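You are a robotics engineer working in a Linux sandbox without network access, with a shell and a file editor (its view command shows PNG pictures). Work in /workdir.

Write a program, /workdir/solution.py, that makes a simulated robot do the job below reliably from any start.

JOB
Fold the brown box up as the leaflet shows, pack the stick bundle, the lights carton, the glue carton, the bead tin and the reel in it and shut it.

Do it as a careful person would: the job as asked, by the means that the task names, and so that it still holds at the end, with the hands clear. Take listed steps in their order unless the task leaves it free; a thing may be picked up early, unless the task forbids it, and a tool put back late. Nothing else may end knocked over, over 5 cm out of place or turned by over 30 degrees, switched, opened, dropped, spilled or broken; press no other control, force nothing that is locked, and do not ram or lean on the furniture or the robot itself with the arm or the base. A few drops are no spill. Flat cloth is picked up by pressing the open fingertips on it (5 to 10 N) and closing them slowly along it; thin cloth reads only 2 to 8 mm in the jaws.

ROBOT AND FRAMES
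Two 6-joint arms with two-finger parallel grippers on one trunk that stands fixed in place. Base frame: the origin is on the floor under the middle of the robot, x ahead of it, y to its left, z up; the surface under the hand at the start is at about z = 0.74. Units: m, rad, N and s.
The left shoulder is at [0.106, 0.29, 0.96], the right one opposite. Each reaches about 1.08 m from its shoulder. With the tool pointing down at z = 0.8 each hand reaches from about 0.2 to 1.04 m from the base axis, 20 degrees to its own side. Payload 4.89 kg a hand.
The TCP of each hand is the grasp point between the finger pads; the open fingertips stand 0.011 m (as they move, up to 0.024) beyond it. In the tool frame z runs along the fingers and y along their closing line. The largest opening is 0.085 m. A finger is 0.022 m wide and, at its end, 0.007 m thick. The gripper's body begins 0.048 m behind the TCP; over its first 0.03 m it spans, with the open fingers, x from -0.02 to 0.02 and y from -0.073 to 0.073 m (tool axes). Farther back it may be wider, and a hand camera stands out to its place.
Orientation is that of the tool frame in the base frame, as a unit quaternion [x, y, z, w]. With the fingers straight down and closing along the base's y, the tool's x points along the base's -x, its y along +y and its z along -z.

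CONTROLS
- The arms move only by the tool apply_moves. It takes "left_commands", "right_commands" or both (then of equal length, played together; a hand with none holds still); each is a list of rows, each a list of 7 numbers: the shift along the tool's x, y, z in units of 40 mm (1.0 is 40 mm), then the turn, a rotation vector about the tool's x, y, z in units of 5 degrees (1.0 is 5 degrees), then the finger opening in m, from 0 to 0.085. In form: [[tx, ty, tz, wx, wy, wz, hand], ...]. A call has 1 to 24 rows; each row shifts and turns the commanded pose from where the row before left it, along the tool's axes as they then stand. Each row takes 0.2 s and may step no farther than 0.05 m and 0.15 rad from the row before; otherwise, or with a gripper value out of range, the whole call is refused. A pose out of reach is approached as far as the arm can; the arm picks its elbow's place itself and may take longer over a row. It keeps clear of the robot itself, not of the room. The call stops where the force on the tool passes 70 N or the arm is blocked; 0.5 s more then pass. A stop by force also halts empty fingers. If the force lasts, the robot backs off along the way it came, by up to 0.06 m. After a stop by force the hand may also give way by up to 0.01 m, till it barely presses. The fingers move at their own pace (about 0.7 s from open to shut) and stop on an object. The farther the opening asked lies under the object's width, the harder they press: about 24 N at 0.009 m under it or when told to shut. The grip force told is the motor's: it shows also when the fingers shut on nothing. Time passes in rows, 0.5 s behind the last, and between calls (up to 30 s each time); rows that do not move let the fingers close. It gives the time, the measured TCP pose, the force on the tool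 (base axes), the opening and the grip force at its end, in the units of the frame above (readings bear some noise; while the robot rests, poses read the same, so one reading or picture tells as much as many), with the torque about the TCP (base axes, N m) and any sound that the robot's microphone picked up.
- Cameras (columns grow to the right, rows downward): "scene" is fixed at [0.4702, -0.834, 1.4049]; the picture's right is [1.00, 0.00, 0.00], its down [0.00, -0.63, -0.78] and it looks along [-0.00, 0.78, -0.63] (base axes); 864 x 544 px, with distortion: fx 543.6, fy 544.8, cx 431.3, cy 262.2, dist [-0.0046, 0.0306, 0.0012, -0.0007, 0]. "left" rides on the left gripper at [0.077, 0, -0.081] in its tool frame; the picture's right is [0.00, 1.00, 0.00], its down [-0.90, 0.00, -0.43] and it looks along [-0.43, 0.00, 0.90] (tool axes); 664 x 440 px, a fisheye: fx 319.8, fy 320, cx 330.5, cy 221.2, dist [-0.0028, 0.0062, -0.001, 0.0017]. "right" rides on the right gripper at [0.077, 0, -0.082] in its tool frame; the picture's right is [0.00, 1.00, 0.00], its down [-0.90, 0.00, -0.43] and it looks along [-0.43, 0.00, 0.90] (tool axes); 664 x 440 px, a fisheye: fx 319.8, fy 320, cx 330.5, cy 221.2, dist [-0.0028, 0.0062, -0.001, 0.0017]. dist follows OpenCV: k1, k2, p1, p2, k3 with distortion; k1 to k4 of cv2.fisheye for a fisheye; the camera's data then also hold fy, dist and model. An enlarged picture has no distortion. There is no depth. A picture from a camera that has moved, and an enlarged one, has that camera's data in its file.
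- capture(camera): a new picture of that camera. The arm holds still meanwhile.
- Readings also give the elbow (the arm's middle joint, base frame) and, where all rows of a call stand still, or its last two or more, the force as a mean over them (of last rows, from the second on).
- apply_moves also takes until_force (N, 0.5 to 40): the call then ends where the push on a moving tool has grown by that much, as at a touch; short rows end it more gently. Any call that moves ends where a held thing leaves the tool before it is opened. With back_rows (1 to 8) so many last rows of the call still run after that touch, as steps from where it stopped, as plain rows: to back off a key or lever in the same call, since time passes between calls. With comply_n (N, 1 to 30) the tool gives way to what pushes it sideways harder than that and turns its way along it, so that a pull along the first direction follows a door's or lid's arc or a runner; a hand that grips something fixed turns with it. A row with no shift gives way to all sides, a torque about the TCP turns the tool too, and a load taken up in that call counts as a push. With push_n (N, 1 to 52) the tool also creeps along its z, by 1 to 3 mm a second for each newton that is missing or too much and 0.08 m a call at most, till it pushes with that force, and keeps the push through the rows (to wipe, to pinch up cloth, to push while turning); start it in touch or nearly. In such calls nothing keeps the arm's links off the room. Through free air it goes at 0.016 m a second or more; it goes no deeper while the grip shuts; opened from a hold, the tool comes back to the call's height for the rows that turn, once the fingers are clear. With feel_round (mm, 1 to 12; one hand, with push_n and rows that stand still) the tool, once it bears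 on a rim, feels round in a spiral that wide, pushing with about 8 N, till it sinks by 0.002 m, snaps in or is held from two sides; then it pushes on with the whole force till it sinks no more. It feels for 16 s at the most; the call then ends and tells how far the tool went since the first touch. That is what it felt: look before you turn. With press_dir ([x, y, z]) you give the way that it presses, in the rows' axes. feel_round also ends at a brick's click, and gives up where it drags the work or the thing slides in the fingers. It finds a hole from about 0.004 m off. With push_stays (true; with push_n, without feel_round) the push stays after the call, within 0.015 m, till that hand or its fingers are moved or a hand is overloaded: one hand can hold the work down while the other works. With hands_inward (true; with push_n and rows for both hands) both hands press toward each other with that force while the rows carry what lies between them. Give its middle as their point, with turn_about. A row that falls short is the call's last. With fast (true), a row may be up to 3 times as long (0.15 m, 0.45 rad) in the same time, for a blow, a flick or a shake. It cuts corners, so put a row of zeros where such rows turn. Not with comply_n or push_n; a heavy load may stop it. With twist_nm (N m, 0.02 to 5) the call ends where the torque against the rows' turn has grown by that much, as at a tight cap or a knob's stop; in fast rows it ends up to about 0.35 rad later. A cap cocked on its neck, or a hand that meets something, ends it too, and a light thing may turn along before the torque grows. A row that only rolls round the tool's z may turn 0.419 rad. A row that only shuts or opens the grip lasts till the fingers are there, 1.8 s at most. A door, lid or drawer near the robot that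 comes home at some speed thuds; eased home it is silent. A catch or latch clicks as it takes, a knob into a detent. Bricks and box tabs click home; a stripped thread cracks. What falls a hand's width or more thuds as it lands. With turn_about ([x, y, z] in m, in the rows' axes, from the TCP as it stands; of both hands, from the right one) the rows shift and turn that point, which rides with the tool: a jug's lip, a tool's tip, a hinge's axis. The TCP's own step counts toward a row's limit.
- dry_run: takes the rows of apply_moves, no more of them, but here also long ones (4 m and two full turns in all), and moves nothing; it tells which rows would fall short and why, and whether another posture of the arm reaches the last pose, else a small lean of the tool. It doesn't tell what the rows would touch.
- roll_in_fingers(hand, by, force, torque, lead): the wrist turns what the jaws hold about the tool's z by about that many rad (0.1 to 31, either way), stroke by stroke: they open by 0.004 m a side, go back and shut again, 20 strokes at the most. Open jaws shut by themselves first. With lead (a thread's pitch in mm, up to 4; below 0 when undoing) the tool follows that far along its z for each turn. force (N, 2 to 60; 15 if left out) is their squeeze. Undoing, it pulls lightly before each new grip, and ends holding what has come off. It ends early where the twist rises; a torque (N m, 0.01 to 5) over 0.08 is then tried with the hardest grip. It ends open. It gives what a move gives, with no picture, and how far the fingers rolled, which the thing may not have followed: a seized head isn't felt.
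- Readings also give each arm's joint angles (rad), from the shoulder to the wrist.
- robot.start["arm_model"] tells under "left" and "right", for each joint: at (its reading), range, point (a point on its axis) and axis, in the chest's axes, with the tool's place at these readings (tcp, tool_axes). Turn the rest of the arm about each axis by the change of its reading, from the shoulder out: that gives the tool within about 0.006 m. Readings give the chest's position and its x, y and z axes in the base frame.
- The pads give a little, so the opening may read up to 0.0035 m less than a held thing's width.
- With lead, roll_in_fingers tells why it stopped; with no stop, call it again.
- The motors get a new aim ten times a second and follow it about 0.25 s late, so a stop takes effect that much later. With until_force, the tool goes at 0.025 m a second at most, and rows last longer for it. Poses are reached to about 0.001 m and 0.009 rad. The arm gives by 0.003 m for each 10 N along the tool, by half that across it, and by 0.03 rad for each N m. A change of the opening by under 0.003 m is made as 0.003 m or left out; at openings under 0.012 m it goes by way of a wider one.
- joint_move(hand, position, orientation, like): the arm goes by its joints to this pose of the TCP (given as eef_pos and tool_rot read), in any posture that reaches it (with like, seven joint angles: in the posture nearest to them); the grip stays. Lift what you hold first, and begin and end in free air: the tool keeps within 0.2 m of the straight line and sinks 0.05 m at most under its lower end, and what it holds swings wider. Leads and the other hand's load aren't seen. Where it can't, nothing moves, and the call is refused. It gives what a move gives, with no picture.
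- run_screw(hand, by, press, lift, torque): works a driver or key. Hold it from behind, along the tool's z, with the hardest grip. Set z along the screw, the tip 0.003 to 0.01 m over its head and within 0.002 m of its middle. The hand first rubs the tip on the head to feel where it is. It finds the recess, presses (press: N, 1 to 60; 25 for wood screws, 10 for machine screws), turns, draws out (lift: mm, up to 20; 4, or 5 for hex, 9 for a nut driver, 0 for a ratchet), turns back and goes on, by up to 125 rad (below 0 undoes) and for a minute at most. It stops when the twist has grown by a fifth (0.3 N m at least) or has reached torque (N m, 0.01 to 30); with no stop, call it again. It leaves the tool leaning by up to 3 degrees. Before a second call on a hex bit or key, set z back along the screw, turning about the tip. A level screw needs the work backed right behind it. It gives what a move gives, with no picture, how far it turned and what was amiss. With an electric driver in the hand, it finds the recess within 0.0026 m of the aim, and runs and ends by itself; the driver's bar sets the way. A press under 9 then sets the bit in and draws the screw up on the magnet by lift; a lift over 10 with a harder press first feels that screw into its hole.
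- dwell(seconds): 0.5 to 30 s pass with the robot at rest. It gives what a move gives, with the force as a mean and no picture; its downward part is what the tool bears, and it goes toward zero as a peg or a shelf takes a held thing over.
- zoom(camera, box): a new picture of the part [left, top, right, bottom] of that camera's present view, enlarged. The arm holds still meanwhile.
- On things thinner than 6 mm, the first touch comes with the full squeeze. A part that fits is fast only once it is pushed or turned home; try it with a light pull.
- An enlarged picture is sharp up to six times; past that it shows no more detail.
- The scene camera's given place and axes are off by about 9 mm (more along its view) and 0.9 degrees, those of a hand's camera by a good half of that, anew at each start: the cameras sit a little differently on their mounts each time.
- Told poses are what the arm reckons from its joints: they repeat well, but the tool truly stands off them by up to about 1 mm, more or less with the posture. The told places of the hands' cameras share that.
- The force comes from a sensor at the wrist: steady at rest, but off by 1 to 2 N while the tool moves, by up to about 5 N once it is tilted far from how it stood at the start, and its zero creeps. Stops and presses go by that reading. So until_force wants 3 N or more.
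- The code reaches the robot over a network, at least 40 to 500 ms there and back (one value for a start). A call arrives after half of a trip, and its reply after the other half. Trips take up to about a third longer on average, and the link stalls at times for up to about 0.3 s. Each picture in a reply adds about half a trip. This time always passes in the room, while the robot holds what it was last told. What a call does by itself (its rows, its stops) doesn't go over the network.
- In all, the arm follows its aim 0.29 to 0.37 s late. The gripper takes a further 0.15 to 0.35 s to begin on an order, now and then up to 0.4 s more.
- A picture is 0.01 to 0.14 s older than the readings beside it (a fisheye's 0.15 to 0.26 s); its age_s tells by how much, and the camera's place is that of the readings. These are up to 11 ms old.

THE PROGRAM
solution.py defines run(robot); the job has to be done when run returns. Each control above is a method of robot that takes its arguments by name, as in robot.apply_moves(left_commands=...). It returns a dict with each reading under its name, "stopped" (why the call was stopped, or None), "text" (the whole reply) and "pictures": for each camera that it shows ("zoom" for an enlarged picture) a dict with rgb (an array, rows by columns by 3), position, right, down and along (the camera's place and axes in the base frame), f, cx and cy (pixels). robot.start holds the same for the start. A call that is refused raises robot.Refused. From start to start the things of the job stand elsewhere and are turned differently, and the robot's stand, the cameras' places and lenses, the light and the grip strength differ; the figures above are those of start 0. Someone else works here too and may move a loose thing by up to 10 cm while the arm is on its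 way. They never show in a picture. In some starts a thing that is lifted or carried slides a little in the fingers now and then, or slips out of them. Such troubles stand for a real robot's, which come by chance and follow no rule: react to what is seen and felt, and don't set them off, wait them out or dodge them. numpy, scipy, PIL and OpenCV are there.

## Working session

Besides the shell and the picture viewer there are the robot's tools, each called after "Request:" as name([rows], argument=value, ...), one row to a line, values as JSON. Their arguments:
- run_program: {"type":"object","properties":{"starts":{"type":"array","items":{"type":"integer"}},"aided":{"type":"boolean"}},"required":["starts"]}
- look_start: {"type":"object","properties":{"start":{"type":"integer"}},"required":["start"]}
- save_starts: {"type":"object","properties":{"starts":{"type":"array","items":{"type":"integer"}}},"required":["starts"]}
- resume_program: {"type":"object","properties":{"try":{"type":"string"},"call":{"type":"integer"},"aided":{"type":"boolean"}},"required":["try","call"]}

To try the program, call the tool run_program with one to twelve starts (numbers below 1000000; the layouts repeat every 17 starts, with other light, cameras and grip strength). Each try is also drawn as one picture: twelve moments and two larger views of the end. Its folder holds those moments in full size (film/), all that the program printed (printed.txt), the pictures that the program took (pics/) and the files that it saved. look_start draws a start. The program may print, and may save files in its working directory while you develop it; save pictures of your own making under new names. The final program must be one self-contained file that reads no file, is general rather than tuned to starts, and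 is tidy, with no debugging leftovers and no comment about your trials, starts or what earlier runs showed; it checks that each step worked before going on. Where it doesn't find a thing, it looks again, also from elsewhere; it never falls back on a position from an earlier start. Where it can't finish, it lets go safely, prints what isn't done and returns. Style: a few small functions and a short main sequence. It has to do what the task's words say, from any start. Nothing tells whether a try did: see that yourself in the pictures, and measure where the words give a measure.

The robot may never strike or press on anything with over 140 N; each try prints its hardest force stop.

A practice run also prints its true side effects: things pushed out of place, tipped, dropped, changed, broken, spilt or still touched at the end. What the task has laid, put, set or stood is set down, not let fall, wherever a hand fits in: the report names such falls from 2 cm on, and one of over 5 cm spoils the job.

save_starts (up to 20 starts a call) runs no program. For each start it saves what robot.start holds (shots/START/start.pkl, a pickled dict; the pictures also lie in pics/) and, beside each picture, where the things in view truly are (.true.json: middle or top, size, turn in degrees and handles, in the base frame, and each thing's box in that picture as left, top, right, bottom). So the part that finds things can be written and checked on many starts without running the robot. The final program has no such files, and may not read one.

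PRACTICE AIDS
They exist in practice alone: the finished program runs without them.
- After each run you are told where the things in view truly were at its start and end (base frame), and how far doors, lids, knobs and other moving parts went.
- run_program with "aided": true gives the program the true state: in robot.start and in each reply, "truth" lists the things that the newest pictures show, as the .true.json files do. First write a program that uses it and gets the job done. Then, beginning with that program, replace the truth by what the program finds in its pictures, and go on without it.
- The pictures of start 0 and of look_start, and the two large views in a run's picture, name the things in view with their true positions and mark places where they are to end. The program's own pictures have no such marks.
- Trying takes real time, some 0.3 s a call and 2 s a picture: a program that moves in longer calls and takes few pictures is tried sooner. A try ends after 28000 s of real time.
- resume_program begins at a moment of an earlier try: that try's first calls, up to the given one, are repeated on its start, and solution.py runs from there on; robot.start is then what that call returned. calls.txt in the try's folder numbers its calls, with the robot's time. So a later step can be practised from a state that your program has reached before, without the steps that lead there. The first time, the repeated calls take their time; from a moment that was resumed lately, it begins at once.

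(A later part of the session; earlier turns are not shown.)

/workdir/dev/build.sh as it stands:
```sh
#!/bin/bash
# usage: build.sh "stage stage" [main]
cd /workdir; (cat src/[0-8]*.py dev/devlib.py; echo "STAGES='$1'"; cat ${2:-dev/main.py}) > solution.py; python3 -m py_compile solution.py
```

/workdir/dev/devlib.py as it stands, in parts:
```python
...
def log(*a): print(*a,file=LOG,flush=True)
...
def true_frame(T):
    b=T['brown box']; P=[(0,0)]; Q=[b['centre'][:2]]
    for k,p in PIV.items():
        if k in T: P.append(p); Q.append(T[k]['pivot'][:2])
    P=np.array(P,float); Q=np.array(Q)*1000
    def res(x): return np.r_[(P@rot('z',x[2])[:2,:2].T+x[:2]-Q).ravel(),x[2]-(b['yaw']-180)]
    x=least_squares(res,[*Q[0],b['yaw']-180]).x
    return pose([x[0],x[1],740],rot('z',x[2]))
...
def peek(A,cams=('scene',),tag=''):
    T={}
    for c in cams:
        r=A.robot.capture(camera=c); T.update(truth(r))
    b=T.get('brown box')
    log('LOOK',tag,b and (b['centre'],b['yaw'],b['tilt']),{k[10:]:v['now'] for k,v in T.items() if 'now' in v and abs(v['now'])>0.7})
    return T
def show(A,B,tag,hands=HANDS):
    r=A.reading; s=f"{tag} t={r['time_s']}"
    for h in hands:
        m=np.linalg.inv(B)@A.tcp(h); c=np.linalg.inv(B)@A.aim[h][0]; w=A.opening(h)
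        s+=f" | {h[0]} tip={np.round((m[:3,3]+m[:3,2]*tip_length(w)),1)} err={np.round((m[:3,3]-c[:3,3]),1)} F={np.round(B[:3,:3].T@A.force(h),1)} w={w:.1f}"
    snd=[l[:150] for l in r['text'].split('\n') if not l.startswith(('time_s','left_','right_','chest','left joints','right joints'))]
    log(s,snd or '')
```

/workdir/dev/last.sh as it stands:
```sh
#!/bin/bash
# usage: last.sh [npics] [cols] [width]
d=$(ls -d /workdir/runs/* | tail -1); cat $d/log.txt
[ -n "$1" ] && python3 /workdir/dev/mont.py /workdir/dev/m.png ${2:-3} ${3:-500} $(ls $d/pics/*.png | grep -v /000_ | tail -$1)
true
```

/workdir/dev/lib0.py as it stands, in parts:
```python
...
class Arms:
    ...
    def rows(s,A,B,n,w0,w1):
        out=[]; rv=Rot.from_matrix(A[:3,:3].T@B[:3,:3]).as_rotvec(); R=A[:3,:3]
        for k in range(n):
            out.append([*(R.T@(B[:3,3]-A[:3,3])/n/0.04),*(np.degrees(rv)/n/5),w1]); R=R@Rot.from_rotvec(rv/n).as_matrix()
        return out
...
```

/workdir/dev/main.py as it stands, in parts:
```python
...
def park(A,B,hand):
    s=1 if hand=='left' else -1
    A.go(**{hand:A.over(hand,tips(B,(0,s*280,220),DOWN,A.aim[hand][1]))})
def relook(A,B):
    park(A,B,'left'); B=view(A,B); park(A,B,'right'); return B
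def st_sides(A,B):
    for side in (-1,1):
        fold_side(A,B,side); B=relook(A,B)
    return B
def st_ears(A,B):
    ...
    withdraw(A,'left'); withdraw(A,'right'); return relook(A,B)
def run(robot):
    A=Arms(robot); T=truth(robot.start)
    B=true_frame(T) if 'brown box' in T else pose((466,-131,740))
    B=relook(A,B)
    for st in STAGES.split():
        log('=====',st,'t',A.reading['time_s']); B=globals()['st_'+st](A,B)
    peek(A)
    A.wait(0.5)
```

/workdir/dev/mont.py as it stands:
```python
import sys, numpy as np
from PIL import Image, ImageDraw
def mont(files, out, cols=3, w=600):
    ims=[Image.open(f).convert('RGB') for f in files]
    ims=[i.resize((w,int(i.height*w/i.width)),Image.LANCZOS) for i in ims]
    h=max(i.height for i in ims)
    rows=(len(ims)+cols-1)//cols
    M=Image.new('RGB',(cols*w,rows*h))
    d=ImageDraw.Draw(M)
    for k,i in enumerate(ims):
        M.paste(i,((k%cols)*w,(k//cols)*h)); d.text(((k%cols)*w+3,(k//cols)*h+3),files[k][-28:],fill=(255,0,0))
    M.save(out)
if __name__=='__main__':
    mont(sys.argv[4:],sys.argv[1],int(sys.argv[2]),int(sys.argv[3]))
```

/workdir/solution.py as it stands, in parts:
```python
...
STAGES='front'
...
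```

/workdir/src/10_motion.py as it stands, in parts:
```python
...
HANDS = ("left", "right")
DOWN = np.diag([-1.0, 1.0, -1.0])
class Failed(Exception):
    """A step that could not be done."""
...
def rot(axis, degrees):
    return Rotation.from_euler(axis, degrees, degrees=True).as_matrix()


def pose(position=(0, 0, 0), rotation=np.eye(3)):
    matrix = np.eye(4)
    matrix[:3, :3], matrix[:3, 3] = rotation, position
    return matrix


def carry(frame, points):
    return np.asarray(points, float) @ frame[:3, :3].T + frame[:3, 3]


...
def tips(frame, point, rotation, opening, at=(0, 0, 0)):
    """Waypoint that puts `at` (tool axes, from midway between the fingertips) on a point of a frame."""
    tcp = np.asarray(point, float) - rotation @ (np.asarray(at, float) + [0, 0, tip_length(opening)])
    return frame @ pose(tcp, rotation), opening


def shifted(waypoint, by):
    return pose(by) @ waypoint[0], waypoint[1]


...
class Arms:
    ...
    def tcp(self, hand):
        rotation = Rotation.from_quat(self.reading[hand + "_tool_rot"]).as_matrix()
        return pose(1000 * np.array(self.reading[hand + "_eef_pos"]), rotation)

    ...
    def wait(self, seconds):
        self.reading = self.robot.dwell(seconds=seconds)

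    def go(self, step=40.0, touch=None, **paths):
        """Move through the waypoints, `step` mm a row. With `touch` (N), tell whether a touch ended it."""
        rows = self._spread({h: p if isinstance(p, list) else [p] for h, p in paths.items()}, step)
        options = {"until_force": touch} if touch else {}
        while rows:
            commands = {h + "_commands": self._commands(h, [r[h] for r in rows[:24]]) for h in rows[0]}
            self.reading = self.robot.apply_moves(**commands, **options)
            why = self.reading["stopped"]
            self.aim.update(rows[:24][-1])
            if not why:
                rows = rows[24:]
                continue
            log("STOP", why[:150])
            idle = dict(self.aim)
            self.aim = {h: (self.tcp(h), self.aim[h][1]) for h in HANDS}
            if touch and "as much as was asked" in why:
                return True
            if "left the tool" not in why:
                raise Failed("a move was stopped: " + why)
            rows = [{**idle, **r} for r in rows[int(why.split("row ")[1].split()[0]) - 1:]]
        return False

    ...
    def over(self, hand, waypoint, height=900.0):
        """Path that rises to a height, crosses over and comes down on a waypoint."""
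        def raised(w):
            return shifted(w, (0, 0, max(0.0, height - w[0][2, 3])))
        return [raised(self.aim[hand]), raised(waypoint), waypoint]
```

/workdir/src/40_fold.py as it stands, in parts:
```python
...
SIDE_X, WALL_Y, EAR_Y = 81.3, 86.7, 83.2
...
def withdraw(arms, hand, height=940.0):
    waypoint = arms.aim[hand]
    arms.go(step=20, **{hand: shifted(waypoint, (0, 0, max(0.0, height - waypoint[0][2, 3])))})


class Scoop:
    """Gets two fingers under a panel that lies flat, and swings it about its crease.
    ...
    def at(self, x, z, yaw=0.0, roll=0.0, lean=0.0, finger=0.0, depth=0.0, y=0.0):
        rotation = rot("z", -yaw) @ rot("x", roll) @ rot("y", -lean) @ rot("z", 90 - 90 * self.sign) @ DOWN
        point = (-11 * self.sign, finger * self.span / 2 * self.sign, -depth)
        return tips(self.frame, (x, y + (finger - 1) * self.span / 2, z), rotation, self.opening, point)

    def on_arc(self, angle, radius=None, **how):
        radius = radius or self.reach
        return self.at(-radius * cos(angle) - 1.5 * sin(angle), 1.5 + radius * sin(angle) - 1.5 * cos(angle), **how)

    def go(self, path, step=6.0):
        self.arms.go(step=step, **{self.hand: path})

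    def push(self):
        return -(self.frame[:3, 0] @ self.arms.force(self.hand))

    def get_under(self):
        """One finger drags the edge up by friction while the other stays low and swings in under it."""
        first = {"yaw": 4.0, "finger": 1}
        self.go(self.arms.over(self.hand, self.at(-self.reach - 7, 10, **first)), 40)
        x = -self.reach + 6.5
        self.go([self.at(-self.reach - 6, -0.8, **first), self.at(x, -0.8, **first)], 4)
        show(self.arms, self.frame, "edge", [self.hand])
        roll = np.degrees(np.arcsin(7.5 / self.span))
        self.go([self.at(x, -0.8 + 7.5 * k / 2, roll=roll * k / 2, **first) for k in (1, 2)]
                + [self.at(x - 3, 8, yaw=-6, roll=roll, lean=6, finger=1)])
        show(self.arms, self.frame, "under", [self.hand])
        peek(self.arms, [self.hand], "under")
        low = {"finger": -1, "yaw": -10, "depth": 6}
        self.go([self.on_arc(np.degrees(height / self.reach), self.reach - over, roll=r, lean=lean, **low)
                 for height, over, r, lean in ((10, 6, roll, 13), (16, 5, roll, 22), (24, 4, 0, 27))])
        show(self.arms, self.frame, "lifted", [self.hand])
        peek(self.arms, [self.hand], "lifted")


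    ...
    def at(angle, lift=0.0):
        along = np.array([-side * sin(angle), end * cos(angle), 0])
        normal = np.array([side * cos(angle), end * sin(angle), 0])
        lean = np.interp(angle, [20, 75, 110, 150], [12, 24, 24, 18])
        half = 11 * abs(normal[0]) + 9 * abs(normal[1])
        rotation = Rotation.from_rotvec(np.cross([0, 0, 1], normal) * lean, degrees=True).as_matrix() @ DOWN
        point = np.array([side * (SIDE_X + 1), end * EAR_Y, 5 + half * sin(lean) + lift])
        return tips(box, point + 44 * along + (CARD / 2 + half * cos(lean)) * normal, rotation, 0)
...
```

View /workdir/dev/m.png

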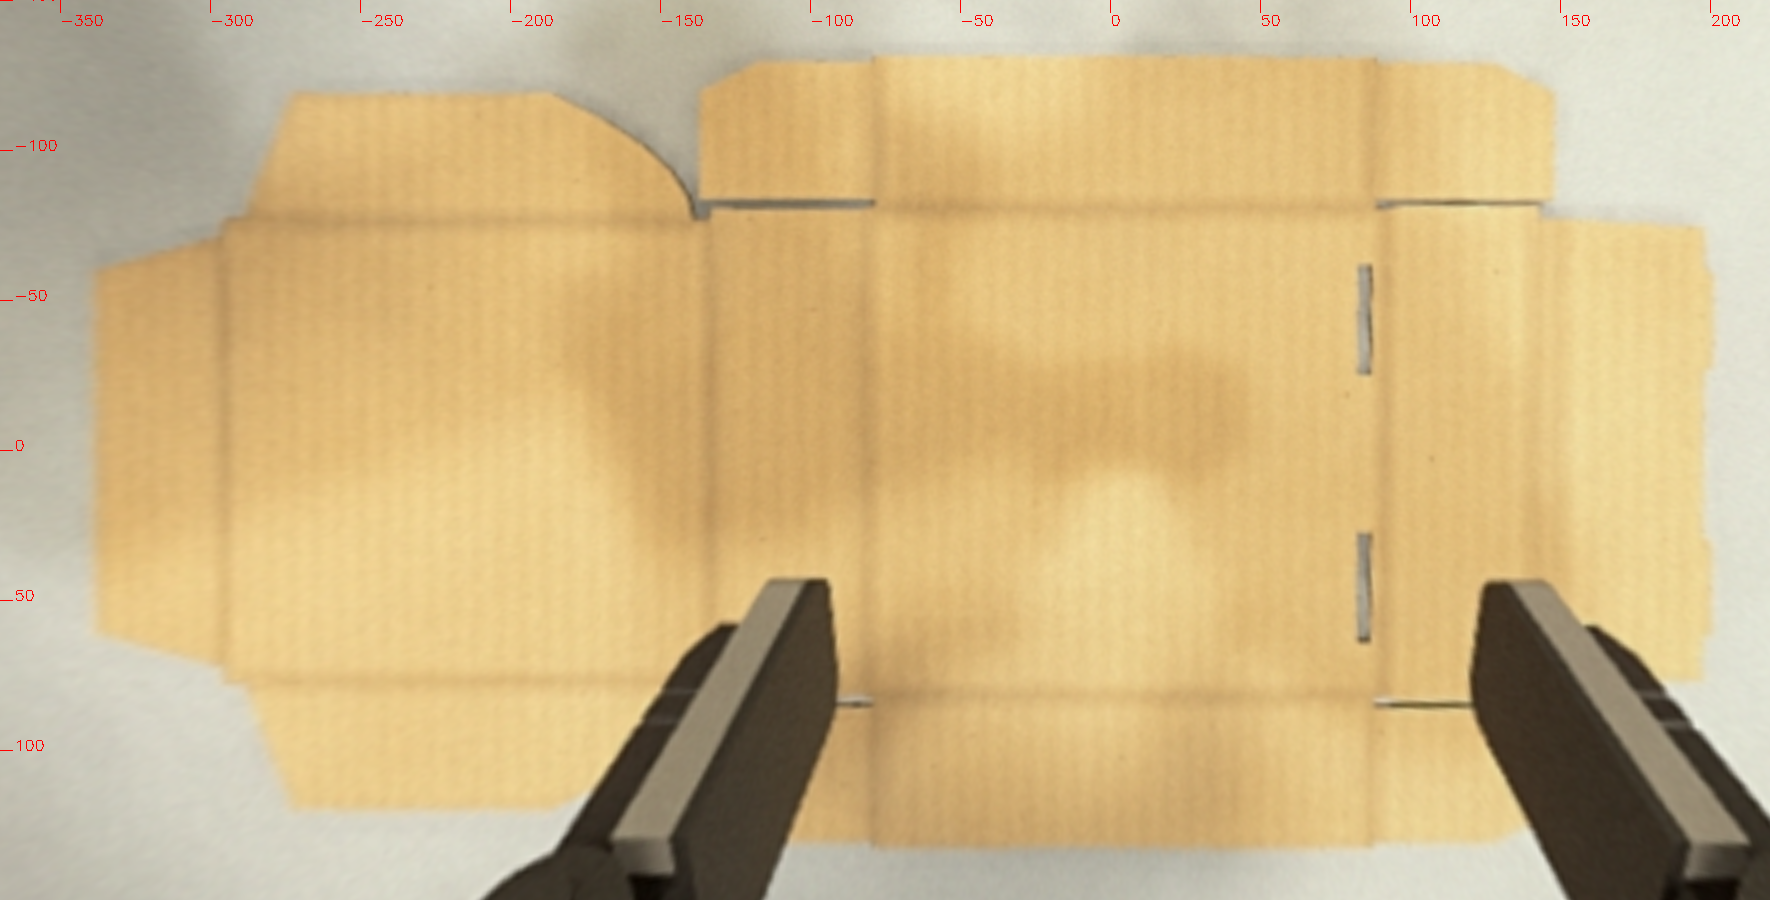

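```bash
cd /workdir && python3 - <<'EOF'
s=open('src/40_fold.py').read()
a=s.index('        x = -self.reach + 6.5')
b=s.index('        roll = np.degrees')
s=s[:a]+'''        self.go(self.at(-self.reach - 6, -0.8, **first), 4)
        idle, x = self.push(), -self.reach + 3.5
        for _ in range(4):
            self.go(self.at(x, -0.8, **first), 4)
            show(self.arms, self.frame, "edge", [self.hand])
            missing = 12 - (self.push() - idle)
            if missing < 2:
                break
            x += min(missing / 3, 2.5)
'''+s[b:]
s=s.replace('''        low = {"finger": -1''','''        self.frame = self.frame @ pose((x + self.reach - 5, 0, 0))
        low = {"finger": -1''')
s=s.replace('((10, 6, roll, 13), (16, 5, roll, 22), (24, 4, 0, 27))','((10, 4.5, roll, 13), (16, 4, roll, 22), (24, 3, 0, 27))')
s=s.replace('''        peek(self.arms, [self.hand], "under")\n''','')
s+='''

LID_Y, FLAP_Y, WING_X, TUCK = -137.8, -300.8, 75.7, 42.3


def raise_back(arms, box):
    arms.go(left=arms.over("left", tips(box, (0, 83.3, 20), DOWN, 30)))
    arms.go(left=[(arms.aim["left"][0], 0.0)] * 2)
    reach = TUCK - FLAP_Y - WALL_Y
    scoop = Scoop(arms, "right", box @ pose((0, -WALL_Y, 0), rot("z", 90)) @ pose((0, 15, 0)), reach, 30)
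    scoop.get_under()
    scoop.go([scoop.on_arc(a, reach - 2, lean=lean, depth=depth) for a, lean, depth in
              ((10, 30, 10), (20, 32, 14), (30, 32, 16), (40, 30, 18), (50, 25, 18), (60, 20, 20), (70, 15, 20))], 15)
    show(arms, box, "70"); peek(arms, ["scene", "left"], "70")
    scoop.go([scoop.on_arc(a, reach - 22, lean=12) for a in (80, 90, 103)], 15)
    show(arms, box, "top"); peek(arms, ["scene", "left"], "held")
    arms.wait(12)
    scoop.go([scoop.on_arc(a, reach - 22, lean=12) for a in (90, 78, 66, 54)]
             + [scoop.on_arc(a, reach - 10, lean=30) for a in (45, 36)] + [scoop.on_arc(33, reach + 25, lean=30)], 20)
    peek(arms, ["scene", "left"], "released")
    arms.go(left=[(arms.aim["left"][0], 30.0)] * 2)


def on_lid(box, x, y, angle, rotation, height):
    """Closed fingertips at a height above the lid's outer face, the lid being raised by an angle."""
    place = box @ pose((0, -WALL_Y, 0), rot("x", -angle))
    return tips(box, carry(np.linalg.inv(box) @ place, (x, y + WALL_Y, height)), rotation, 0)


def lay_lid(arms, box, hand, x, y, rotation):
    arms.go(**{hand: arms.over(hand, on_lid(box, x, y, 75, rotation, 10), 960)})
    arms.go(step=12, **{hand: [on_lid(box, x, y, a, rotation, 9) for a in (60, 45, 30, 15, 5)]})
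    arms.go(step=5, **{hand: on_lid(box, x, y, 0, rotation, -4)})


def free_lid(arms, box, hand, x, y, rotation):
    arms.go(step=10, **{hand: [on_lid(box, x, y, a, rotation, 9) for a in (0, 15, 30, 45, 60, 75)]})


def crease_tuck(arms, hand, frame, flip, top):
    scoop = Scoop(arms, hand, frame, TUCK, 30, flip)
    scoop.get_under()
    scoop.go([scoop.on_arc(48, TUCK - 2, lean=25, depth=7), scoop.on_arc(60, lean=20, depth=9), scoop.on_arc(72, lean=16, depth=10)]
             + [scoop.on_arc(a, 32, lean=15) for a in (88, 105, 122, 138)]
             + [scoop.on_arc(a, 32, lean=8) for a in (150, top)])
    show(arms, frame, "top"); peek(arms, [hand, "scene"], "held")
    arms.wait(12)
    scoop.go([scoop.on_arc(a, 32, lean=15) for a in (140, 120, 100, 80, 65)], 10)
'''
open('src/40_fold.py','w').write(s)
s=open('dev/main.py').read()
s=s.replace("def run(robot):",'''def st_back(A,B):
    raise_back(A,B); withdraw(A,'left'); withdraw(A,'right',1000); park(A,B,'left'); peek(A); return B
def lid_frame(A,hand):
    T=peek(A,[hand,'scene'],'lid')
    P=[];Q=[]
    for k,p in {'lid':(0,LID_Y),'lid flap':(0,FLAP_Y),'left lid wing':(WING_X,-219.3),'right lid wing':(-WING_X,-219.3)}.items():
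        t=T.get('brown box '+k)
        if t: log(k,t['pivot'],t['axis'],t['centre'])
        if t and 'wing' not in k: P.append(p); Q.append(t['pivot'][:2])
    P=np.array(P,float); Q=np.array(Q)*1000
    x=least_squares(lambda x:(P@rot('z',x[2])[:2,:2].T+x[:2]-Q).ravel(),[460,-130,0]).x
    log('lidframe',x)
    return pose([x[0],x[1],740],rot('z',x[2]))
def st_wings(A,B):
    R=rot('x',35)@rot('z',90)@DOWN
    for side in (-1,1):
        lay_lid(A,B,'right',-30*side,-235,R); show(A,B,'laid')
        A.go(left=A.over('left',tips(B,(side*60,-170,170),DOWN,30),960))
        L=lid_frame(A,'left')
        crease_tuck(A,'left',L@pose((side*WING_X,-235-side*15,0),rot('z',90+90*side)),side>0,163)
        withdraw(A,'left',980); peek(A,['left'],'released'); A.go(left=shifted(A.aim['left'],(0,300,0)))
        free_lid(A,B,'right',-30*side,-235,R); withdraw(A,'right',1000); T=peek(A,['scene','left','right'],'freed')
        B=true_frame(T)
    A.go(right=shifted(A.aim['right'],(0,-300,0)))
    return B
def st_flap(A,B):
    R=rot('x',-20)@DOWN
    lay_lid(A,B,'left',0,-190,R); show(A,B,'laid')
    A.go(right=A.over('right',tips(B,(0,-380,150),rot('z',90)@DOWN,30),960))
    L=lid_frame(A,'right')
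    crease_tuck(A,'right',L@pose((0,FLAP_Y,0),rot('z',90))@pose((0,15,0)),False,172)
    withdraw(A,'right',900); peek(A,['right'],'released'); A.go(right=shifted(A.aim['right'],(0,-120,60)))
    free_lid(A,B,'left',0,-190,R); withdraw(A,'left',1000); park(A,B,'left'); T=peek(A,['scene','left','right'],'freed')
    return true_frame(T)
def run(robot):''')
s=s.replace("    B=relook(A,B)\n    for st","    if not STAGES.startswith(('wings','flap','shut')): B=relook(A,B)\n    else: B=true_frame(peek(A,['scene','left','right']))\n    for st")
open('dev/main.py','w').write(s)
EOF
dev/build.sh back
```

```text
(no output)
```

Request:
resume_program(try="019_start10", call=151, aided=true)

```text
start 10: the program ran to its end; ended at 398 s after 32 calls; force stops 0; side effects: none; picture: runs/020_start10/film.png
truly, at the start (base frame, m): brown box middle [0.464, -0.13, 0.741], turned 179.0 degrees; stick bundle middle [0.568, 0.344, 0.754], turned -45.0 degrees; brown box inside top [0.464, -0.132, 0.743], turned 179.0 degrees; lights carton middle [0.517, 0.293, 0.754], turned -45.0 degrees; glue carton middle [0.471, 0.246, 0.753], turned -45.0 degrees; bead tin middle [0.394, 0.228, 0.753], turned -45.0 degrees; reel middle [0.454, 0.169, 0.754], turned -45.0 degrees; brown box left side middle [0.571, -0.131, 0.741], turned to -0.0 degrees (shut 90.0, open 0.0); brown box left back ear middle [0.57, -0.243, 0.741], turned to 0.0 degrees (shut 90.0, open 0.0); brown box left front ear middle [0.572, -0.019, 0.741], turned to -0.0 degrees (shut 90.0, open 0.0); brown box back wall middle [0.463, -0.242, 0.741], turned to -0.0 degrees (shut 90.0, open 0.0); brown box leaflet middle [0.779, -0.181, 0.873], turned -104.0 degrees; brown box front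 wall middle [0.465, -0.018, 0.741], turned to -0.0 degrees (shut 90.0, open 0.0); brown box wall top middle [0.465, 0.011, 0.741], turned to -0.0 degrees (shut 90.0, open 0.0); brown box right side middle [0.356, -0.129, 0.741], turned to -0.0 degrees (shut 90.0, open 0.0); brown box inner wall middle [0.465, 0.04, 0.741], turned to -0.0 degrees (shut 90.0, open 0.0)
truly, at the end (base frame, m): brown box middle [0.468, -0.131, 0.741], turned -179.0 degrees; stick bundle middle [0.568, 0.344, 0.754], turned -45.0 degrees; brown box inside top [0.468, -0.133, 0.743], turned -179.0 degrees; lights carton middle [0.517, 0.293, 0.754], turned -45.0 degrees; glue carton middle [0.471, 0.246, 0.753], turned -45.0 degrees; bead tin middle [0.394, 0.228, 0.753], turned -45.0 degrees; reel middle [0.454, 0.169, 0.754], turned -45.0 degrees; brown box lid flap middle [0.47, -0.389, 0.902], turned to 1.4 degrees (shut 90.0, open 0.0); brown box lid middle [0.47, -0.316, 0.831], turned to 3.0 degrees (shut 90.0, open 0.0); brown box left lid wing middle [0.567, -0.317, 0.833], turned to 0.0 degrees (shut 90.0, open 0.0); brown box right lid wing middle [0.373, -0.319, 0.833], turned to 0.0 degrees (shut 90.0, open 0.0); green picking tray middle [0.498, 0.273, 0.745], turned -45.0 degrees; brown box wall top middle [0.467, -0.048, 0.793], turned to 88.6 degrees (shut 90.0, open 0.0); brown box front wall middle [0.467, -0.044, 0.767], turned to 89.4 degrees (shut 90.0, open 0.0); brown box inner wall middle [0.467, -0.051, 0.768], turned to 90.6 degrees (shut 90.0, open 0.0); brown box right front ear middle [0.415, -0.048, 0.767], turned to 89.6 degrees (shut 90.0, open 0.0)
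truly, parts that move: brown box left side turns from 90 (shut) to 0 (open) degrees: -0 at the start, -0 to 89.4 on the way, 89.4 at the end; brown box left back ear turns from 90 (shut) to 0 (open) degrees: 0 at the start, 0 to 87 on the way, 86.9 at the end; brown box left front ear turns from 90 (shut) to 0 (open) degrees: -0 at the start, -0 to 90 on the way, 89.8 at the end; brown box back wall turns from 90 (shut) to 0 (open) degrees: -0 at the start, -0 to 40.5 on the way, 40.5 at the end; brown box front wall turns from 90 (shut) to 0 (open) degrees: -0 at the start, -0 to 92.5 on the way, 89.4 at the end; brown box wall top turns from 90 (shut) to 0 (open) degrees: -0 at the start, -0 to 91.9 on the way, 88.6 at the end; brown box right side turns from 90 (shut) to 0 (open) degrees: -0 at the start, -0 to 89.4 on the way, 89.4 at the end; brown box inner wall turns from 90 (shut) to 0 (open) degrees: -0 at the start, -0 to 118.7 on the way, 90.6 at the end
```

```bash
cd /workdir && cat > dev/l.sh <<'EOF'
#!/bin/bash
# log of last run without the settled parts
/workdir/dev/last.sh "$@" | sed -E "s/(, )?'(left|right) (back ear|front ear|side)': 8[5-9][0-9.]*//g; s/(, )?'(wall top|inner wall|front wall)': (8[89]|9[01])[0-9.]*//g" | cut -c1-260
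EOF
chmod +x dev/l.sh; dev/l.sh 9 3 600; tail -4 $(ls -d runs/* | tail -1)/calls.txt
```

```text
LOOK view ([0.468, -0.131, 0.741], -180.0, 0) {}
===== back t 346.3
edge t=357.3 | r tip=[-268.2  -19.8   -0. ] err=[-2.7  0.9  0.8] F=[-6.7  0.2  2. ] w=29.9 
edge t=358.2 | r tip=[-266.7  -20.     0.1] err=[-2.9  0.8  0.9] F=[-8.9  0.2  2.4] w=29.9 
edge t=359.1 | r tip=[-266.5  -19.9    0.1] err=[-3.9  0.8  0.9] F=[-8.8  0.   2.8] w=29.9 
edge t=360.0 | r tip=[-265.9  -19.9   -0. ] err=[-4.3  0.8  0.8] F=[-11.   -0.    2.2] w=29.9 
under t=361.6 | r tip=[-264.7  -22.     3.9] err=[-3.7  0.2  0.9] F=[-10.6  -0.8   1.3] w=30.2 
lifted t=363.4 | r tip=[-265.4  -22.5   13.4] err=[-2.2  0.6  0.1] F=[-4.4 -0.9  0. ] w=29.9 
LOOK lifted ([0.468, -0.129, 0.742], -179.0, 0) {, 'lid': 4.1}
70 t=368.4 | l tip=[ 1.3 82.6 19.4] err=[ 1.2 -0.5  0.2] F=[ 1.4  0.4 -0.5] w=9.7 | r tip=[   6.2 -178.7  217.1] err=[-0.3 -0.6 -0.8] F=[-0.4  0.3 -0.3] w=29.9 
LOOK 70 ([0.468, -0.131, 0.743], -179.0, 1) {, 'lid flap': 2.8, 'lid': 13.2}
top t=371.4 | l tip=[ 1.5 82.6 19.3] err=[ 1.3 -0.5  0.1] F=[ 0.8  0.9 -0.6] w=9.7 | r tip=[  6.4 -44.6 227.2] err=[-0.2 -0.8 -0.7] F=[ 0.4 -0.8 -0.4] w=29.9 
LOOK held ([0.468, -0.131, 0.743], -179.0, 1) {, 'lid flap': 2.5, 'lid': 15.2}
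LOOK released ([0.468, -0.131, 0.742], -179.0, 0) {, 'lid flap': 1.4, 'lid': 3.1}
LOOK  ([0.468, -0.131, 0.741], -179.0, 0) {'lid flap': 1.4, 'lid': 3.0, 'back wall': 40.5}
LOOK  ([0.468, -0.131, 0.741], -179.0, 0) {'lid flap': 1.4, 'lid': 3.0, 'back wall': 40.5}
180 397.0 s apply_moves
181 397.1 s capture
182 397.2 s capture
183 398.3 s dwell
```

```bash
cd /workdir && dev/build.sh "wings flap"
```

```text
(no output)
```

Request:
resume_program(try="020_start10", call=180, aided=true)

```text
start 10: the program crashed; ended at 503 s after 60 calls; force stops 1, the hardest at 90 N; side effects: none; picture: runs/021_start10/film.png
truly, at the start (base frame, m): brown box middle [0.464, -0.13, 0.741], turned 179.0 degrees; stick bundle middle [0.568, 0.344, 0.754], turned -45.0 degrees; brown box inside top [0.464, -0.132, 0.743], turned 179.0 degrees; lights carton middle [0.517, 0.293, 0.754], turned -45.0 degrees; glue carton middle [0.471, 0.246, 0.753], turned -45.0 degrees; bead tin middle [0.394, 0.228, 0.753], turned -45.0 degrees; reel middle [0.454, 0.169, 0.754], turned -45.0 degrees; brown box left side middle [0.571, -0.131, 0.741], turned to -0.0 degrees (shut 90.0, open 0.0); brown box left back ear middle [0.57, -0.243, 0.741], turned to 0.0 degrees (shut 90.0, open 0.0); brown box left front ear middle [0.572, -0.019, 0.741], turned to -0.0 degrees (shut 90.0, open 0.0); brown box back wall middle [0.463, -0.242, 0.741], turned to -0.0 degrees (shut 90.0, open 0.0); brown box leaflet middle [0.779, -0.181, 0.873], turned -104.0 degrees; brown box front wall middle [0.465, -0.018, 0.741], turned to -0.0 degrees (shut 90.0, open 0.0); brown box wall top middle [0.465, 0.011, 0.741], turned to -0.0 degrees (shut 90.0, open 0.0); brown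 box right side middle [0.356, -0.129, 0.741], turned to -0.0 degrees (shut 90.0, open 0.0); brown box inner wall middle [0.465, 0.04, 0.741], turned to -0.0 degrees (shut 90.0, open 0.0)
truly, at the end (base frame, m): brown box middle [0.482, -0.135, 0.741], turned -180.0 degrees; stick bundle middle [0.568, 0.344, 0.754], turned -45.0 degrees; brown box inside top [0.482, -0.137, 0.743], turned -180.0 degrees; lights carton middle [0.517, 0.293, 0.754], turned -45.0 degrees; glue carton middle [0.471, 0.246, 0.753], turned -45.0 degrees; bead tin middle [0.394, 0.228, 0.753], turned -45.0 degrees; reel middle [0.454, 0.169, 0.754], turned -45.0 degrees; brown box right back ear middle [0.429, -0.22, 0.767], turned to 86.6 degrees (shut 90.0, open 0.0); brown box right lid wing middle [0.387, -0.358, 0.753], turned to 10.6 degrees (shut 90.0, open 0.0); brown box back wall middle [0.483, -0.247, 0.743], turned to 2.8 degrees (shut 90.0, open 0.0); brown box right side middle [0.4, -0.135, 0.767], turned to 89.3 degrees (shut 90.0, open 0.0); brown box lid middle [0.483, -0.354, 0.749], turned to 0.7 degrees (shut 90.0, open 0.0); brown box left back ear middle [0.536, -0.22, 0.767], turned to 86.2 degrees (shut 90.0, open 0.0); brown box lid flap middle [0.484, -0.456, 0.756], turned to 1.3 degrees (shut 90.0, open 0.0); brown box left lid wing middle [0.58, -0.357, 0.749], turned to 0.3 degrees (shut 90.0, open 0.0); brown box left side middle [0.564, -0.135, 0.767], turned to 89.3 degrees (shut 90.0, open 0.0)
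truly, parts that move: brown box left side turns from 90 (shut) to 0 (open) degrees: -0 at the start, -0 to 89.4 on the way, 89.3 at the end; brown box left back ear turns from 90 (shut) to 0 (open) degrees: 0 at the start, 0 to 87 on the way, 86.2 at the end; brown box left front ear turns from 90 (shut) to 0 (open) degrees: -0 at the start, -0 to 90 on the way, 89.6 at the end; brown box back wall turns from 90 (shut) to 0 (open) degrees: -0 at the start, -0 to 40.5 on the way, 2.8 at the end; brown box front wall turns from 90 (shut) to 0 (open) degrees: -0 at the start, -0 to 90.5 on the way, 89.4 at the end; brown box wall top turns from 90 (shut) to 0 (open) degrees: -0 at the start, -0 to 90.5 on the way, 88.5 at the end; brown box right side turns from 90 (shut) to 0 (open) degrees: -0 at the start, -0 to 89.4 on the way, 89.3 at the end; brown box inner wall turns from 90 (shut) to 0 (open) degrees: -0 at the start, -0 to 90.7 on the way, 90.7 at the end
Traceback (most recent call last):
  File "solution.py", line 419, in run
    log('=====',st,'t',A.reading['time_s']); B=globals()['st_'+st](A,B)
                                               ~~~~~~~~~~~~~~~~~~~^^^^^
  File "solution.py", line 406, in st_flap
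    lay_lid(A,B,'left',0,-190,R); show(A,B,'laid')
    ~~~~~~~^^^^^^^^^^^^^^^^^^^^^
  File "solution.py", line 310, in lay_lid
    arms.go(step=12, **{hand: [on_lid(box, x, y, a, rotation, 9) for a in (60, 45, 30, 15, 5)]})
    ~~~~~~~^^^^^^^^^^^^^^^^^^^^^^^^^^^^^^^^^^^^^^^^^^^^^^^^^^^^^^^^^^^^^^^^^^^^^^^^^^^^^^^^^^^^^
  File "solution.py", line 94, in go
    raise Failed("a move was stopped: " + why)
<run_path>.Failed: a move was stopped: stopped in row 10 (left hand): the force on the tool passed its limit at 90 N (the readings are from after the stop); the commanded pose is now the measured one
```

```bash
cd /workdir && dev/l.sh 40 6 320; tail -4 $(ls -d runs/* | tail -1)/calls.txt
```

```text
LOOK  ([0.468, -0.131, 0.741], -179.0, 0) {'lid flap': 1.4, 'lid': 3.0, 'back wall': 40.5}
===== wings t 397.0
laid t=406.4 | l tip=[  0.7 281.1 220. ] err=[-0.6  0.5  0.4] F=[ 1.1  0.5 -1.3] w=30.2 | r tip=[  30.1 -235.8    8.4] err=[ 0.  -1.1 12.3] F=[-5.7  5.7 40.1] w=0.0 
LOOK lid ([0.468, -0.146, 0.789], -179.0, 33) {'lid flap': 1.3, 'back wall': 33.2}
lid [0.469, -0.27, 0.741] [-1.0, -0.01, 0.0] [0.47, -0.351, 0.741]
lid flap [0.471, -0.433, 0.741] [-1.0, -0.01, 0.0] [0.471, -0.454, 0.742]
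left lid wing [0.547, -0.351, 0.741] [0.01, -1.0, 0.0] [0.567, -0.354, 0.741]
right lid wing [0.393, -0.352, 0.741] [-0.01, 1.0, 0.0] [0.373, -0.355, 0.741]
lidframe [ 467.31 -132.22    0.7 ]
edge t=416.0 | l tip=[-56.5 -20.6   0.2] err=[-5.  -0.   0.9] F=[-9.5  0.4  4.3] w=31.0 
edge t=416.9 | l tip=[-56.3 -20.6   0.2] err=[-5.6 -0.   0.9] F=[-11.5   0.8   4.3] w=31.0 
under t=418.5 | l tip=[-55.5 -22.7   2.8] err=[-5.3  0.6 -0.1] F=[-10.1  -0.6   2.9] w=31.0 
lifted t=419.4 | l tip=[-54.7 -22.7   2.8] err=[-1.  -0.8 -6. ] F=[-10.1  -0.4   2.5] w=31.0 ['left hand out of reach, approached as far as the arm can: row 1 (row 1: the arm would meet the other arm; short by 0.004 m and 0.122 rad)']
LOOK lifted ([0.468, -0.146, 0.789], -179.0, 33) {'right lid wing': 8.3, 'lid flap': 1.3, 'back wall': 33.2}
top t=421.2 | l tip=[-48.5 -21.5   5.6] err=[-63.1  -1.6  -5.1] F=[-30.    2.2   0.3] w=31.0 | r tip=[112.9 -16.7   8.4] err=[ 5.8 -2.7 12.3] F=[12.3  3.1 34.1] w=0.0 ['left hand out of reach, approached as far as the arm can: row 5 (row 5: the arm would meet 
LOOK held ([0.477, -0.147, 0.789], 180.0, 33) {'right lid wing': 10.2, 'lid flap': 1.3, 'back wall': 33.1}
LOOK released ([0.478, -0.148, 0.789], 180.0, 33) {'lid flap': 1.3, 'right lid wing': 10.6, 'back wall': 33.1}
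LOOK freed ([0.478, -0.147, 0.789], 180.0, 33) {, 'back wall': 33.1}
laid t=455.6 | l tip=[-89.3  62.1 151.3] err=[ 24.3 -10.9 -65.2] F=[ 0.8 -0.9 -1.3] w=30.2 | r tip=[ -30.3 -236.2    8.1] err=[-0.2 -1.6 11.9] F=[-6.1  8.4 42.1] w=0.0 
LOOK lid ([0.478, -0.148, 0.789], 180.0, 33) {'lid flap': 1.3, 'right lid wing': 10.6, 'back wall': 33.1}
lid [0.478, -0.271, 0.741] [-1.0, 0.0, 0.0] [0.477, -0.353, 0.741]
lid flap [0.477, -0.434, 0.741] [-1.0, 0.0, 0.0] [0.477, -0.455, 0.742]
left lid wing [0.554, -0.353, 0.741] [0.0, -1.0, 0.0] [0.574, -0.356, 0.742]
right lid wing [0.4, -0.353, 0.741] [0.0, 1.0, 0.0] [0.381, -0.356, 0.745]
lidframe [ 478.85 -133.2    -0.35]
edge t=462.2 | l tip=[ 34.6 -60.8  83.2] err=[ 83.  -38.5  83.8] F=[-0.2  0.5 -0.9] w=30.2 
edge t=463.2 | l tip=[ 37.  -60.3  84. ] err=[ 82.9 -38.1  84.6] F=[-0.2  0.1 -1.7] w=30.2 
edge t=464.1 | l tip=[ 39.1 -60.6  84.7] err=[ 82.5 -38.4  85.3] F=[-0.4  0.6 -1.7] w=30.2 
edge t=465.0 | l tip=[ 41.9 -60.6  84. ] err=[ 82.8 -38.3  84.6] F=[ 0.1  0.3 -0.3] w=30.2 
under t=466.5 | l tip=[ 45.  -61.6  89.4] err=[ 82.8 -38.2  86.2] F=[-0.1  0.4 -0.8] w=30.2 
lifted t=468.3 | l tip=[ 38.8 -62.7  94.9] err=[ 82.7 -40.9  83.3] F=[ 0.3  0.  -0.7] w=30.2 ['left hand out of reach, approached as far as the arm can: row 5 (row 5: joint 3 at its end (1 is at the shoulder); short by 0.002 m and 0.087 rad)']
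LOOK lifted ([0.478, -0.148, 0.789], 180.0, 33) {'lid flap': 1.3, 'right lid wing': 10.6, 'back wall': 33.1}
top t=469.6 | l tip=[ 52.  -63.6  97.4] err=[ 16.4 -44.7  83.9] F=[ 0.5 -0.1 -0.4] w=30.2 | r tip=[106.    0.7   8.1] err=[ 0.1  1.8 11.9] F=[ 4.3 -7.5 42.5] w=0.0 ['left hand out of reach, approached as far as the arm can: row 2 (row 2: joint 3 at its end (1 
LOOK held ([0.478, -0.148, 0.789], 180.0, 33) {'lid flap': 1.3, 'right lid wing': 10.6, 'back wall': 33.1}
LOOK released ([0.478, -0.148, 0.789], 180.0, 33) {'lid flap': 1.3, 'right lid wing': 10.6, 'back wall': 33.1}
LOOK freed ([0.478, -0.134, 0.741], 180.0, 0) {, 'back wall': 1.2}
===== flap t 496.6
STOP stopped in row 10 (left hand): the force on the tool passed its limit at 90 N (the readings are from after the stop); the commanded pose is now the me
237 494.2 s capture
238 496.6 s apply_moves
239 500.1 s apply_moves
240 502.6 s apply_moves
```

```bash
cd /workdir
python3 - <<'EOF'
s=open('src/10_motion.py').read()
s=s.replace('''            self.aim.update(rows[:24][-1])
            if not why:''','''            self.aim.update(rows[:24][-1])
            if "out of reach" in self.reading["text"]:
                log("REACH", [l for l in self.reading["text"].split("\\n") if "out of reach" in l])
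                self.aim = {h: (self.tcp(h), self.aim[h][1]) for h in HANDS}
                raise Failed("a pose was out of the arm's reach")
            if not why:''')
open('src/10_motion.py','w').write(s)
s=open('dev/main.py').read()
a=s.index('def st_wings'); b=s.index('def run(robot)')
s=s[:a]+'''def st_wings(A,B):
    R=rot('x',-27)@rot('z',-90)@DOWN
    for side in (-1,1):
        lay_lid(A,B,'left',-35*side,-240,R); show(A,B,'laid')
        A.go(right=A.over('right',tips(B,(side*70,-330,150),DOWN,30),940))
        L=lid_frame(A,'right')
        crease_tuck(A,'right',L@pose((side*WING_X,-240-side*0,0),rot('z',90+90*side))@pose((0,21.5,0)),side>0,163)
        withdraw(A,'right',900); peek(A,['right'],'released'); A.go(right=shifted(A.aim['right'],(0,-200,60)))
        free_lid(A,B,'left',-35*side,-240,R); T=peek(A,['scene','left','right'],'freed')
        B=true_frame(T)
    return B
def st_flap(A,B):
    R=rot('x',-27)@rot('z',-90)@DOWN
    lay_lid(A,B,'left',0,-205,R); show(A,B,'laid')
    A.go(right=A.over('right',tips(B,(0,-380,150),rot('z',90)@DOWN,30),940))
    L=lid_frame(A,'right')
    crease_tuck(A,'right',L@pose((0,FLAP_Y,0),rot('z',90))@pose((0,21.5,0)),False,172)
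    withdraw(A,'right',900); peek(A,['right'],'released'); A.go(right=shifted(A.aim['right'],(0,-120,60)))
    free_lid(A,B,'left',0,-205,R); withdraw(A,'left',1000); park(A,B,'left'); T=peek(A,['scene','left','right'],'freed')
    return true_frame(T)
'''+s[b:]
open('dev/main.py','w').write(s)
EOF
dev/build.sh "wings flap"
```

```text
(no output)
```

Request:
resume_program(try="020_start10", call=180, aided=true)

```text
start 10: the program crashed; ended at 419 s after 14 calls; force stops 0; side effects: kit box lid is still touched; kit box right dust is still touched; picture: runs/022_start10/film.png
truly, at the start (base frame, m): brown box middle [0.464, -0.13, 0.741], turned 179.0 degrees; stick bundle middle [0.568, 0.344, 0.754], turned -45.0 degrees; brown box inside top [0.464, -0.132, 0.743], turned 179.0 degrees; lights carton middle [0.517, 0.293, 0.754], turned -45.0 degrees; glue carton middle [0.471, 0.246, 0.753], turned -45.0 degrees; bead tin middle [0.394, 0.228, 0.753], turned -45.0 degrees; reel middle [0.454, 0.169, 0.754], turned -45.0 degrees; brown box left side middle [0.571, -0.131, 0.741], turned to -0.0 degrees (shut 90.0, open 0.0); brown box left back ear middle [0.57, -0.243, 0.741], turned to 0.0 degrees (shut 90.0, open 0.0); brown box left front ear middle [0.572, -0.019, 0.741], turned to -0.0 degrees (shut 90.0, open 0.0); brown box back wall middle [0.463, -0.242, 0.741], turned to -0.0 degrees (shut 90.0, open 0.0); brown box leaflet middle [0.779, -0.181, 0.873], turned -104.0 degrees; brown box front wall middle [0.465, -0.018, 0.741], turned to -0.0 degrees (shut 90.0, open 0.0); brown box wall top middle [0.465, 0.011, 0.741], turned to -0.0 degrees (shut 90.0, open 0.0); brown box right side middle [0.356, -0.129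, 0.741], turned to -0.0 degrees (shut 90.0, open 0.0); brown box inner wall middle [0.465, 0.04, 0.741], turned to -0.0 degrees (shut 90.0, open 0.0)
truly, at the end (base frame, m): brown box middle [0.47, -0.146, 0.789], turned -180.0 degrees; stick bundle middle [0.568, 0.344, 0.754], turned -45.0 degrees; brown box inside top [0.47, -0.149, 0.789], turned -180.0 degrees; lights carton middle [0.517, 0.293, 0.754], turned -45.0 degrees; glue carton middle [0.471, 0.246, 0.753], turned -45.0 degrees; bead tin middle [0.394, 0.228, 0.753], turned -45.0 degrees; reel middle [0.454, 0.169, 0.754], turned -45.0 degrees; brown box lid middle [0.471, -0.351, 0.741], turned to 0.0 degrees (shut 90.0, open 0.0); brown box right lid wing middle [0.375, -0.355, 0.744], turned to 7.8 degrees (shut 90.0, open 0.0); brown box left lid wing middle [0.568, -0.354, 0.741], turned to 0.2 degrees (shut 90.0, open 0.0); brown box lid flap middle [0.472, -0.454, 0.742], turned to 1.4 degrees (shut 90.0, open 0.0); brown box back wall middle [0.471, -0.244, 0.741], turned to 33.2 degrees (shut 90.0, open 0.0); brown box left back ear middle [0.524, -0.231, 0.764], turned to 86.3 degrees (shut 90.0, open 0.0); brown box right back ear middle [0.417, -0.232, 0.764], turned to 86.7 degrees (shut 90.0, open 0.0); brown box left side middle [0.552, -0.16, 0.81], turned to 89.4 degrees (shut 90.0, open 0.0); brown box right side middle [0.388, -0.161, 0.811], turned to 89.4 degrees (shut 90.0, open 0.0)
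truly, parts that move: brown box left side turns from 90 (shut) to 0 (open) degrees: -0 at the start, -0 to 89.4 on the way, 89.4 at the end; brown box left back ear turns from 90 (shut) to 0 (open) degrees: 0 at the start, 0 to 86.9 on the way, 86.3 at the end; brown box left front ear turns from 90 (shut) to 0 (open) degrees: -0 at the start, -0 to -0 on the way, -0 at the end; brown box back wall turns from 90 (shut) to 0 (open) degrees: -0 at the start, -0 to 40.5 on the way, 33.2 at the end; brown box front wall turns from 90 (shut) to 0 (open) degrees: -0 at the start, -0 to 89.4 on the way, 89.4 at the end; brown box wall top turns from 90 (shut) to 0 (open) degrees: -0 at the start, -0 to 88.6 on the way, 88.6 at the end; brown box right side turns from 90 (shut) to 0 (open) degrees: -0 at the start, -0 to 89.4 on the way, 89.4 at the end; brown box inner wall turns from 90 (shut) to 0 (open) degrees: -0 at the start, -0 to 90.6 on the way, 90.6 at the end
Traceback (most recent call last):
  File "solution.py", line 422, in run
    log('=====',st,'t',A.reading['time_s']); B=globals()['st_'+st](A,B)
                                               ~~~~~~~~~~~~~~~~~~~^^^^^
  File "solution.py", line 402, in st_wings
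    crease_tuck(A,'right',L@pose((side*WING_X,-240-side*0,0),rot('z',90+90*side))@pose((0,21.5,0)),side>0,163)
    ~~~~~~~~~~~^^^^^^^^^^^^^^^^^^^^^^^^^^^^^^^^^^^^^^^^^^^^^^^^^^^^^^^^^^^^^^^^^^^^^^^^^^^^^^^^^^^^^^^^^^^^^^^
  File "solution.py", line 324, in crease_tuck
    scoop.get_under()
    ~~~~~~~~~~~~~~~^^
  File "solution.py", line 190, in get_under
    self.go([self.at(x, -0.8 + 7.5 * k / 2, roll=roll * k / 2, **first) for k in (1, 2)]
    ~~~~~~~^^^^^^^^^^^^^^^^^^^^^^^^^^^^^^^^^^^^^^^^^^^^^^^^^^^^^^^^^^^^^^^^^^^^^^^^^^^^^
  File "solution.py", line 171, in go
    self.arms.go(step=step, **{self.hand: path})
    ~~~~~~~~~~~~^^^^^^^^^^^^^^^^^^^^^^^^^^^^^^^^
  File "solution.py", line 88, in go
    raise Failed("a pose was out of the arm's reach")
<run_path>.Failed: a pose was out of the arm's reach
```

```bash
cd /workdir && dev/l.sh 40 6 320 | grep -v "^l[ie]\|^right lid"; tail -4 $(ls -d runs/* | tail -1)/calls.txt
```

```text
LOOK  ([0.468, -0.131, 0.741], -179.0, 0) {'lid flap': 1.4, 'lid': 3.0, 'back wall': 40.5}
===== wings t 397.0
laid t=407.6 | l tip=[  34.2 -239.     7.4] err=[-0.8  1.2 11.3] F=[-4.1  4.6 19.7] w=0.0 | r tip=[   2.5 -329.7  238.6] err=[-0.4  0.3  0.4] F=[ 0.   1.2 -0.7] w=29.9 
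LOOK lid ([0.468, -0.146, 0.789], -179.0, 33) {'lid flap': 1.4, 'back wall': 33.2}
edge t=416.5 | r tip=[-55.3 -20.8  -0.1] err=[-3.8 -0.1  0.7] F=[-9.1 -1.3  3.2] w=29.9 
edge t=417.4 | r tip=[-55.  -20.6  -0.1] err=[-4.3  0.1  0.7] F=[-11.2  -1.9   5.7] w=29.9 
REACH ["right hand out of reach, approached as far as the arm can: row 4 (row 4: the arm would meet the robot's body; short by 0.001 m and 0.087 rad)"]
191 415.2 s apply_moves
192 416.5 s apply_moves
193 417.4 s apply_moves
194 418.9 s apply_moves
```

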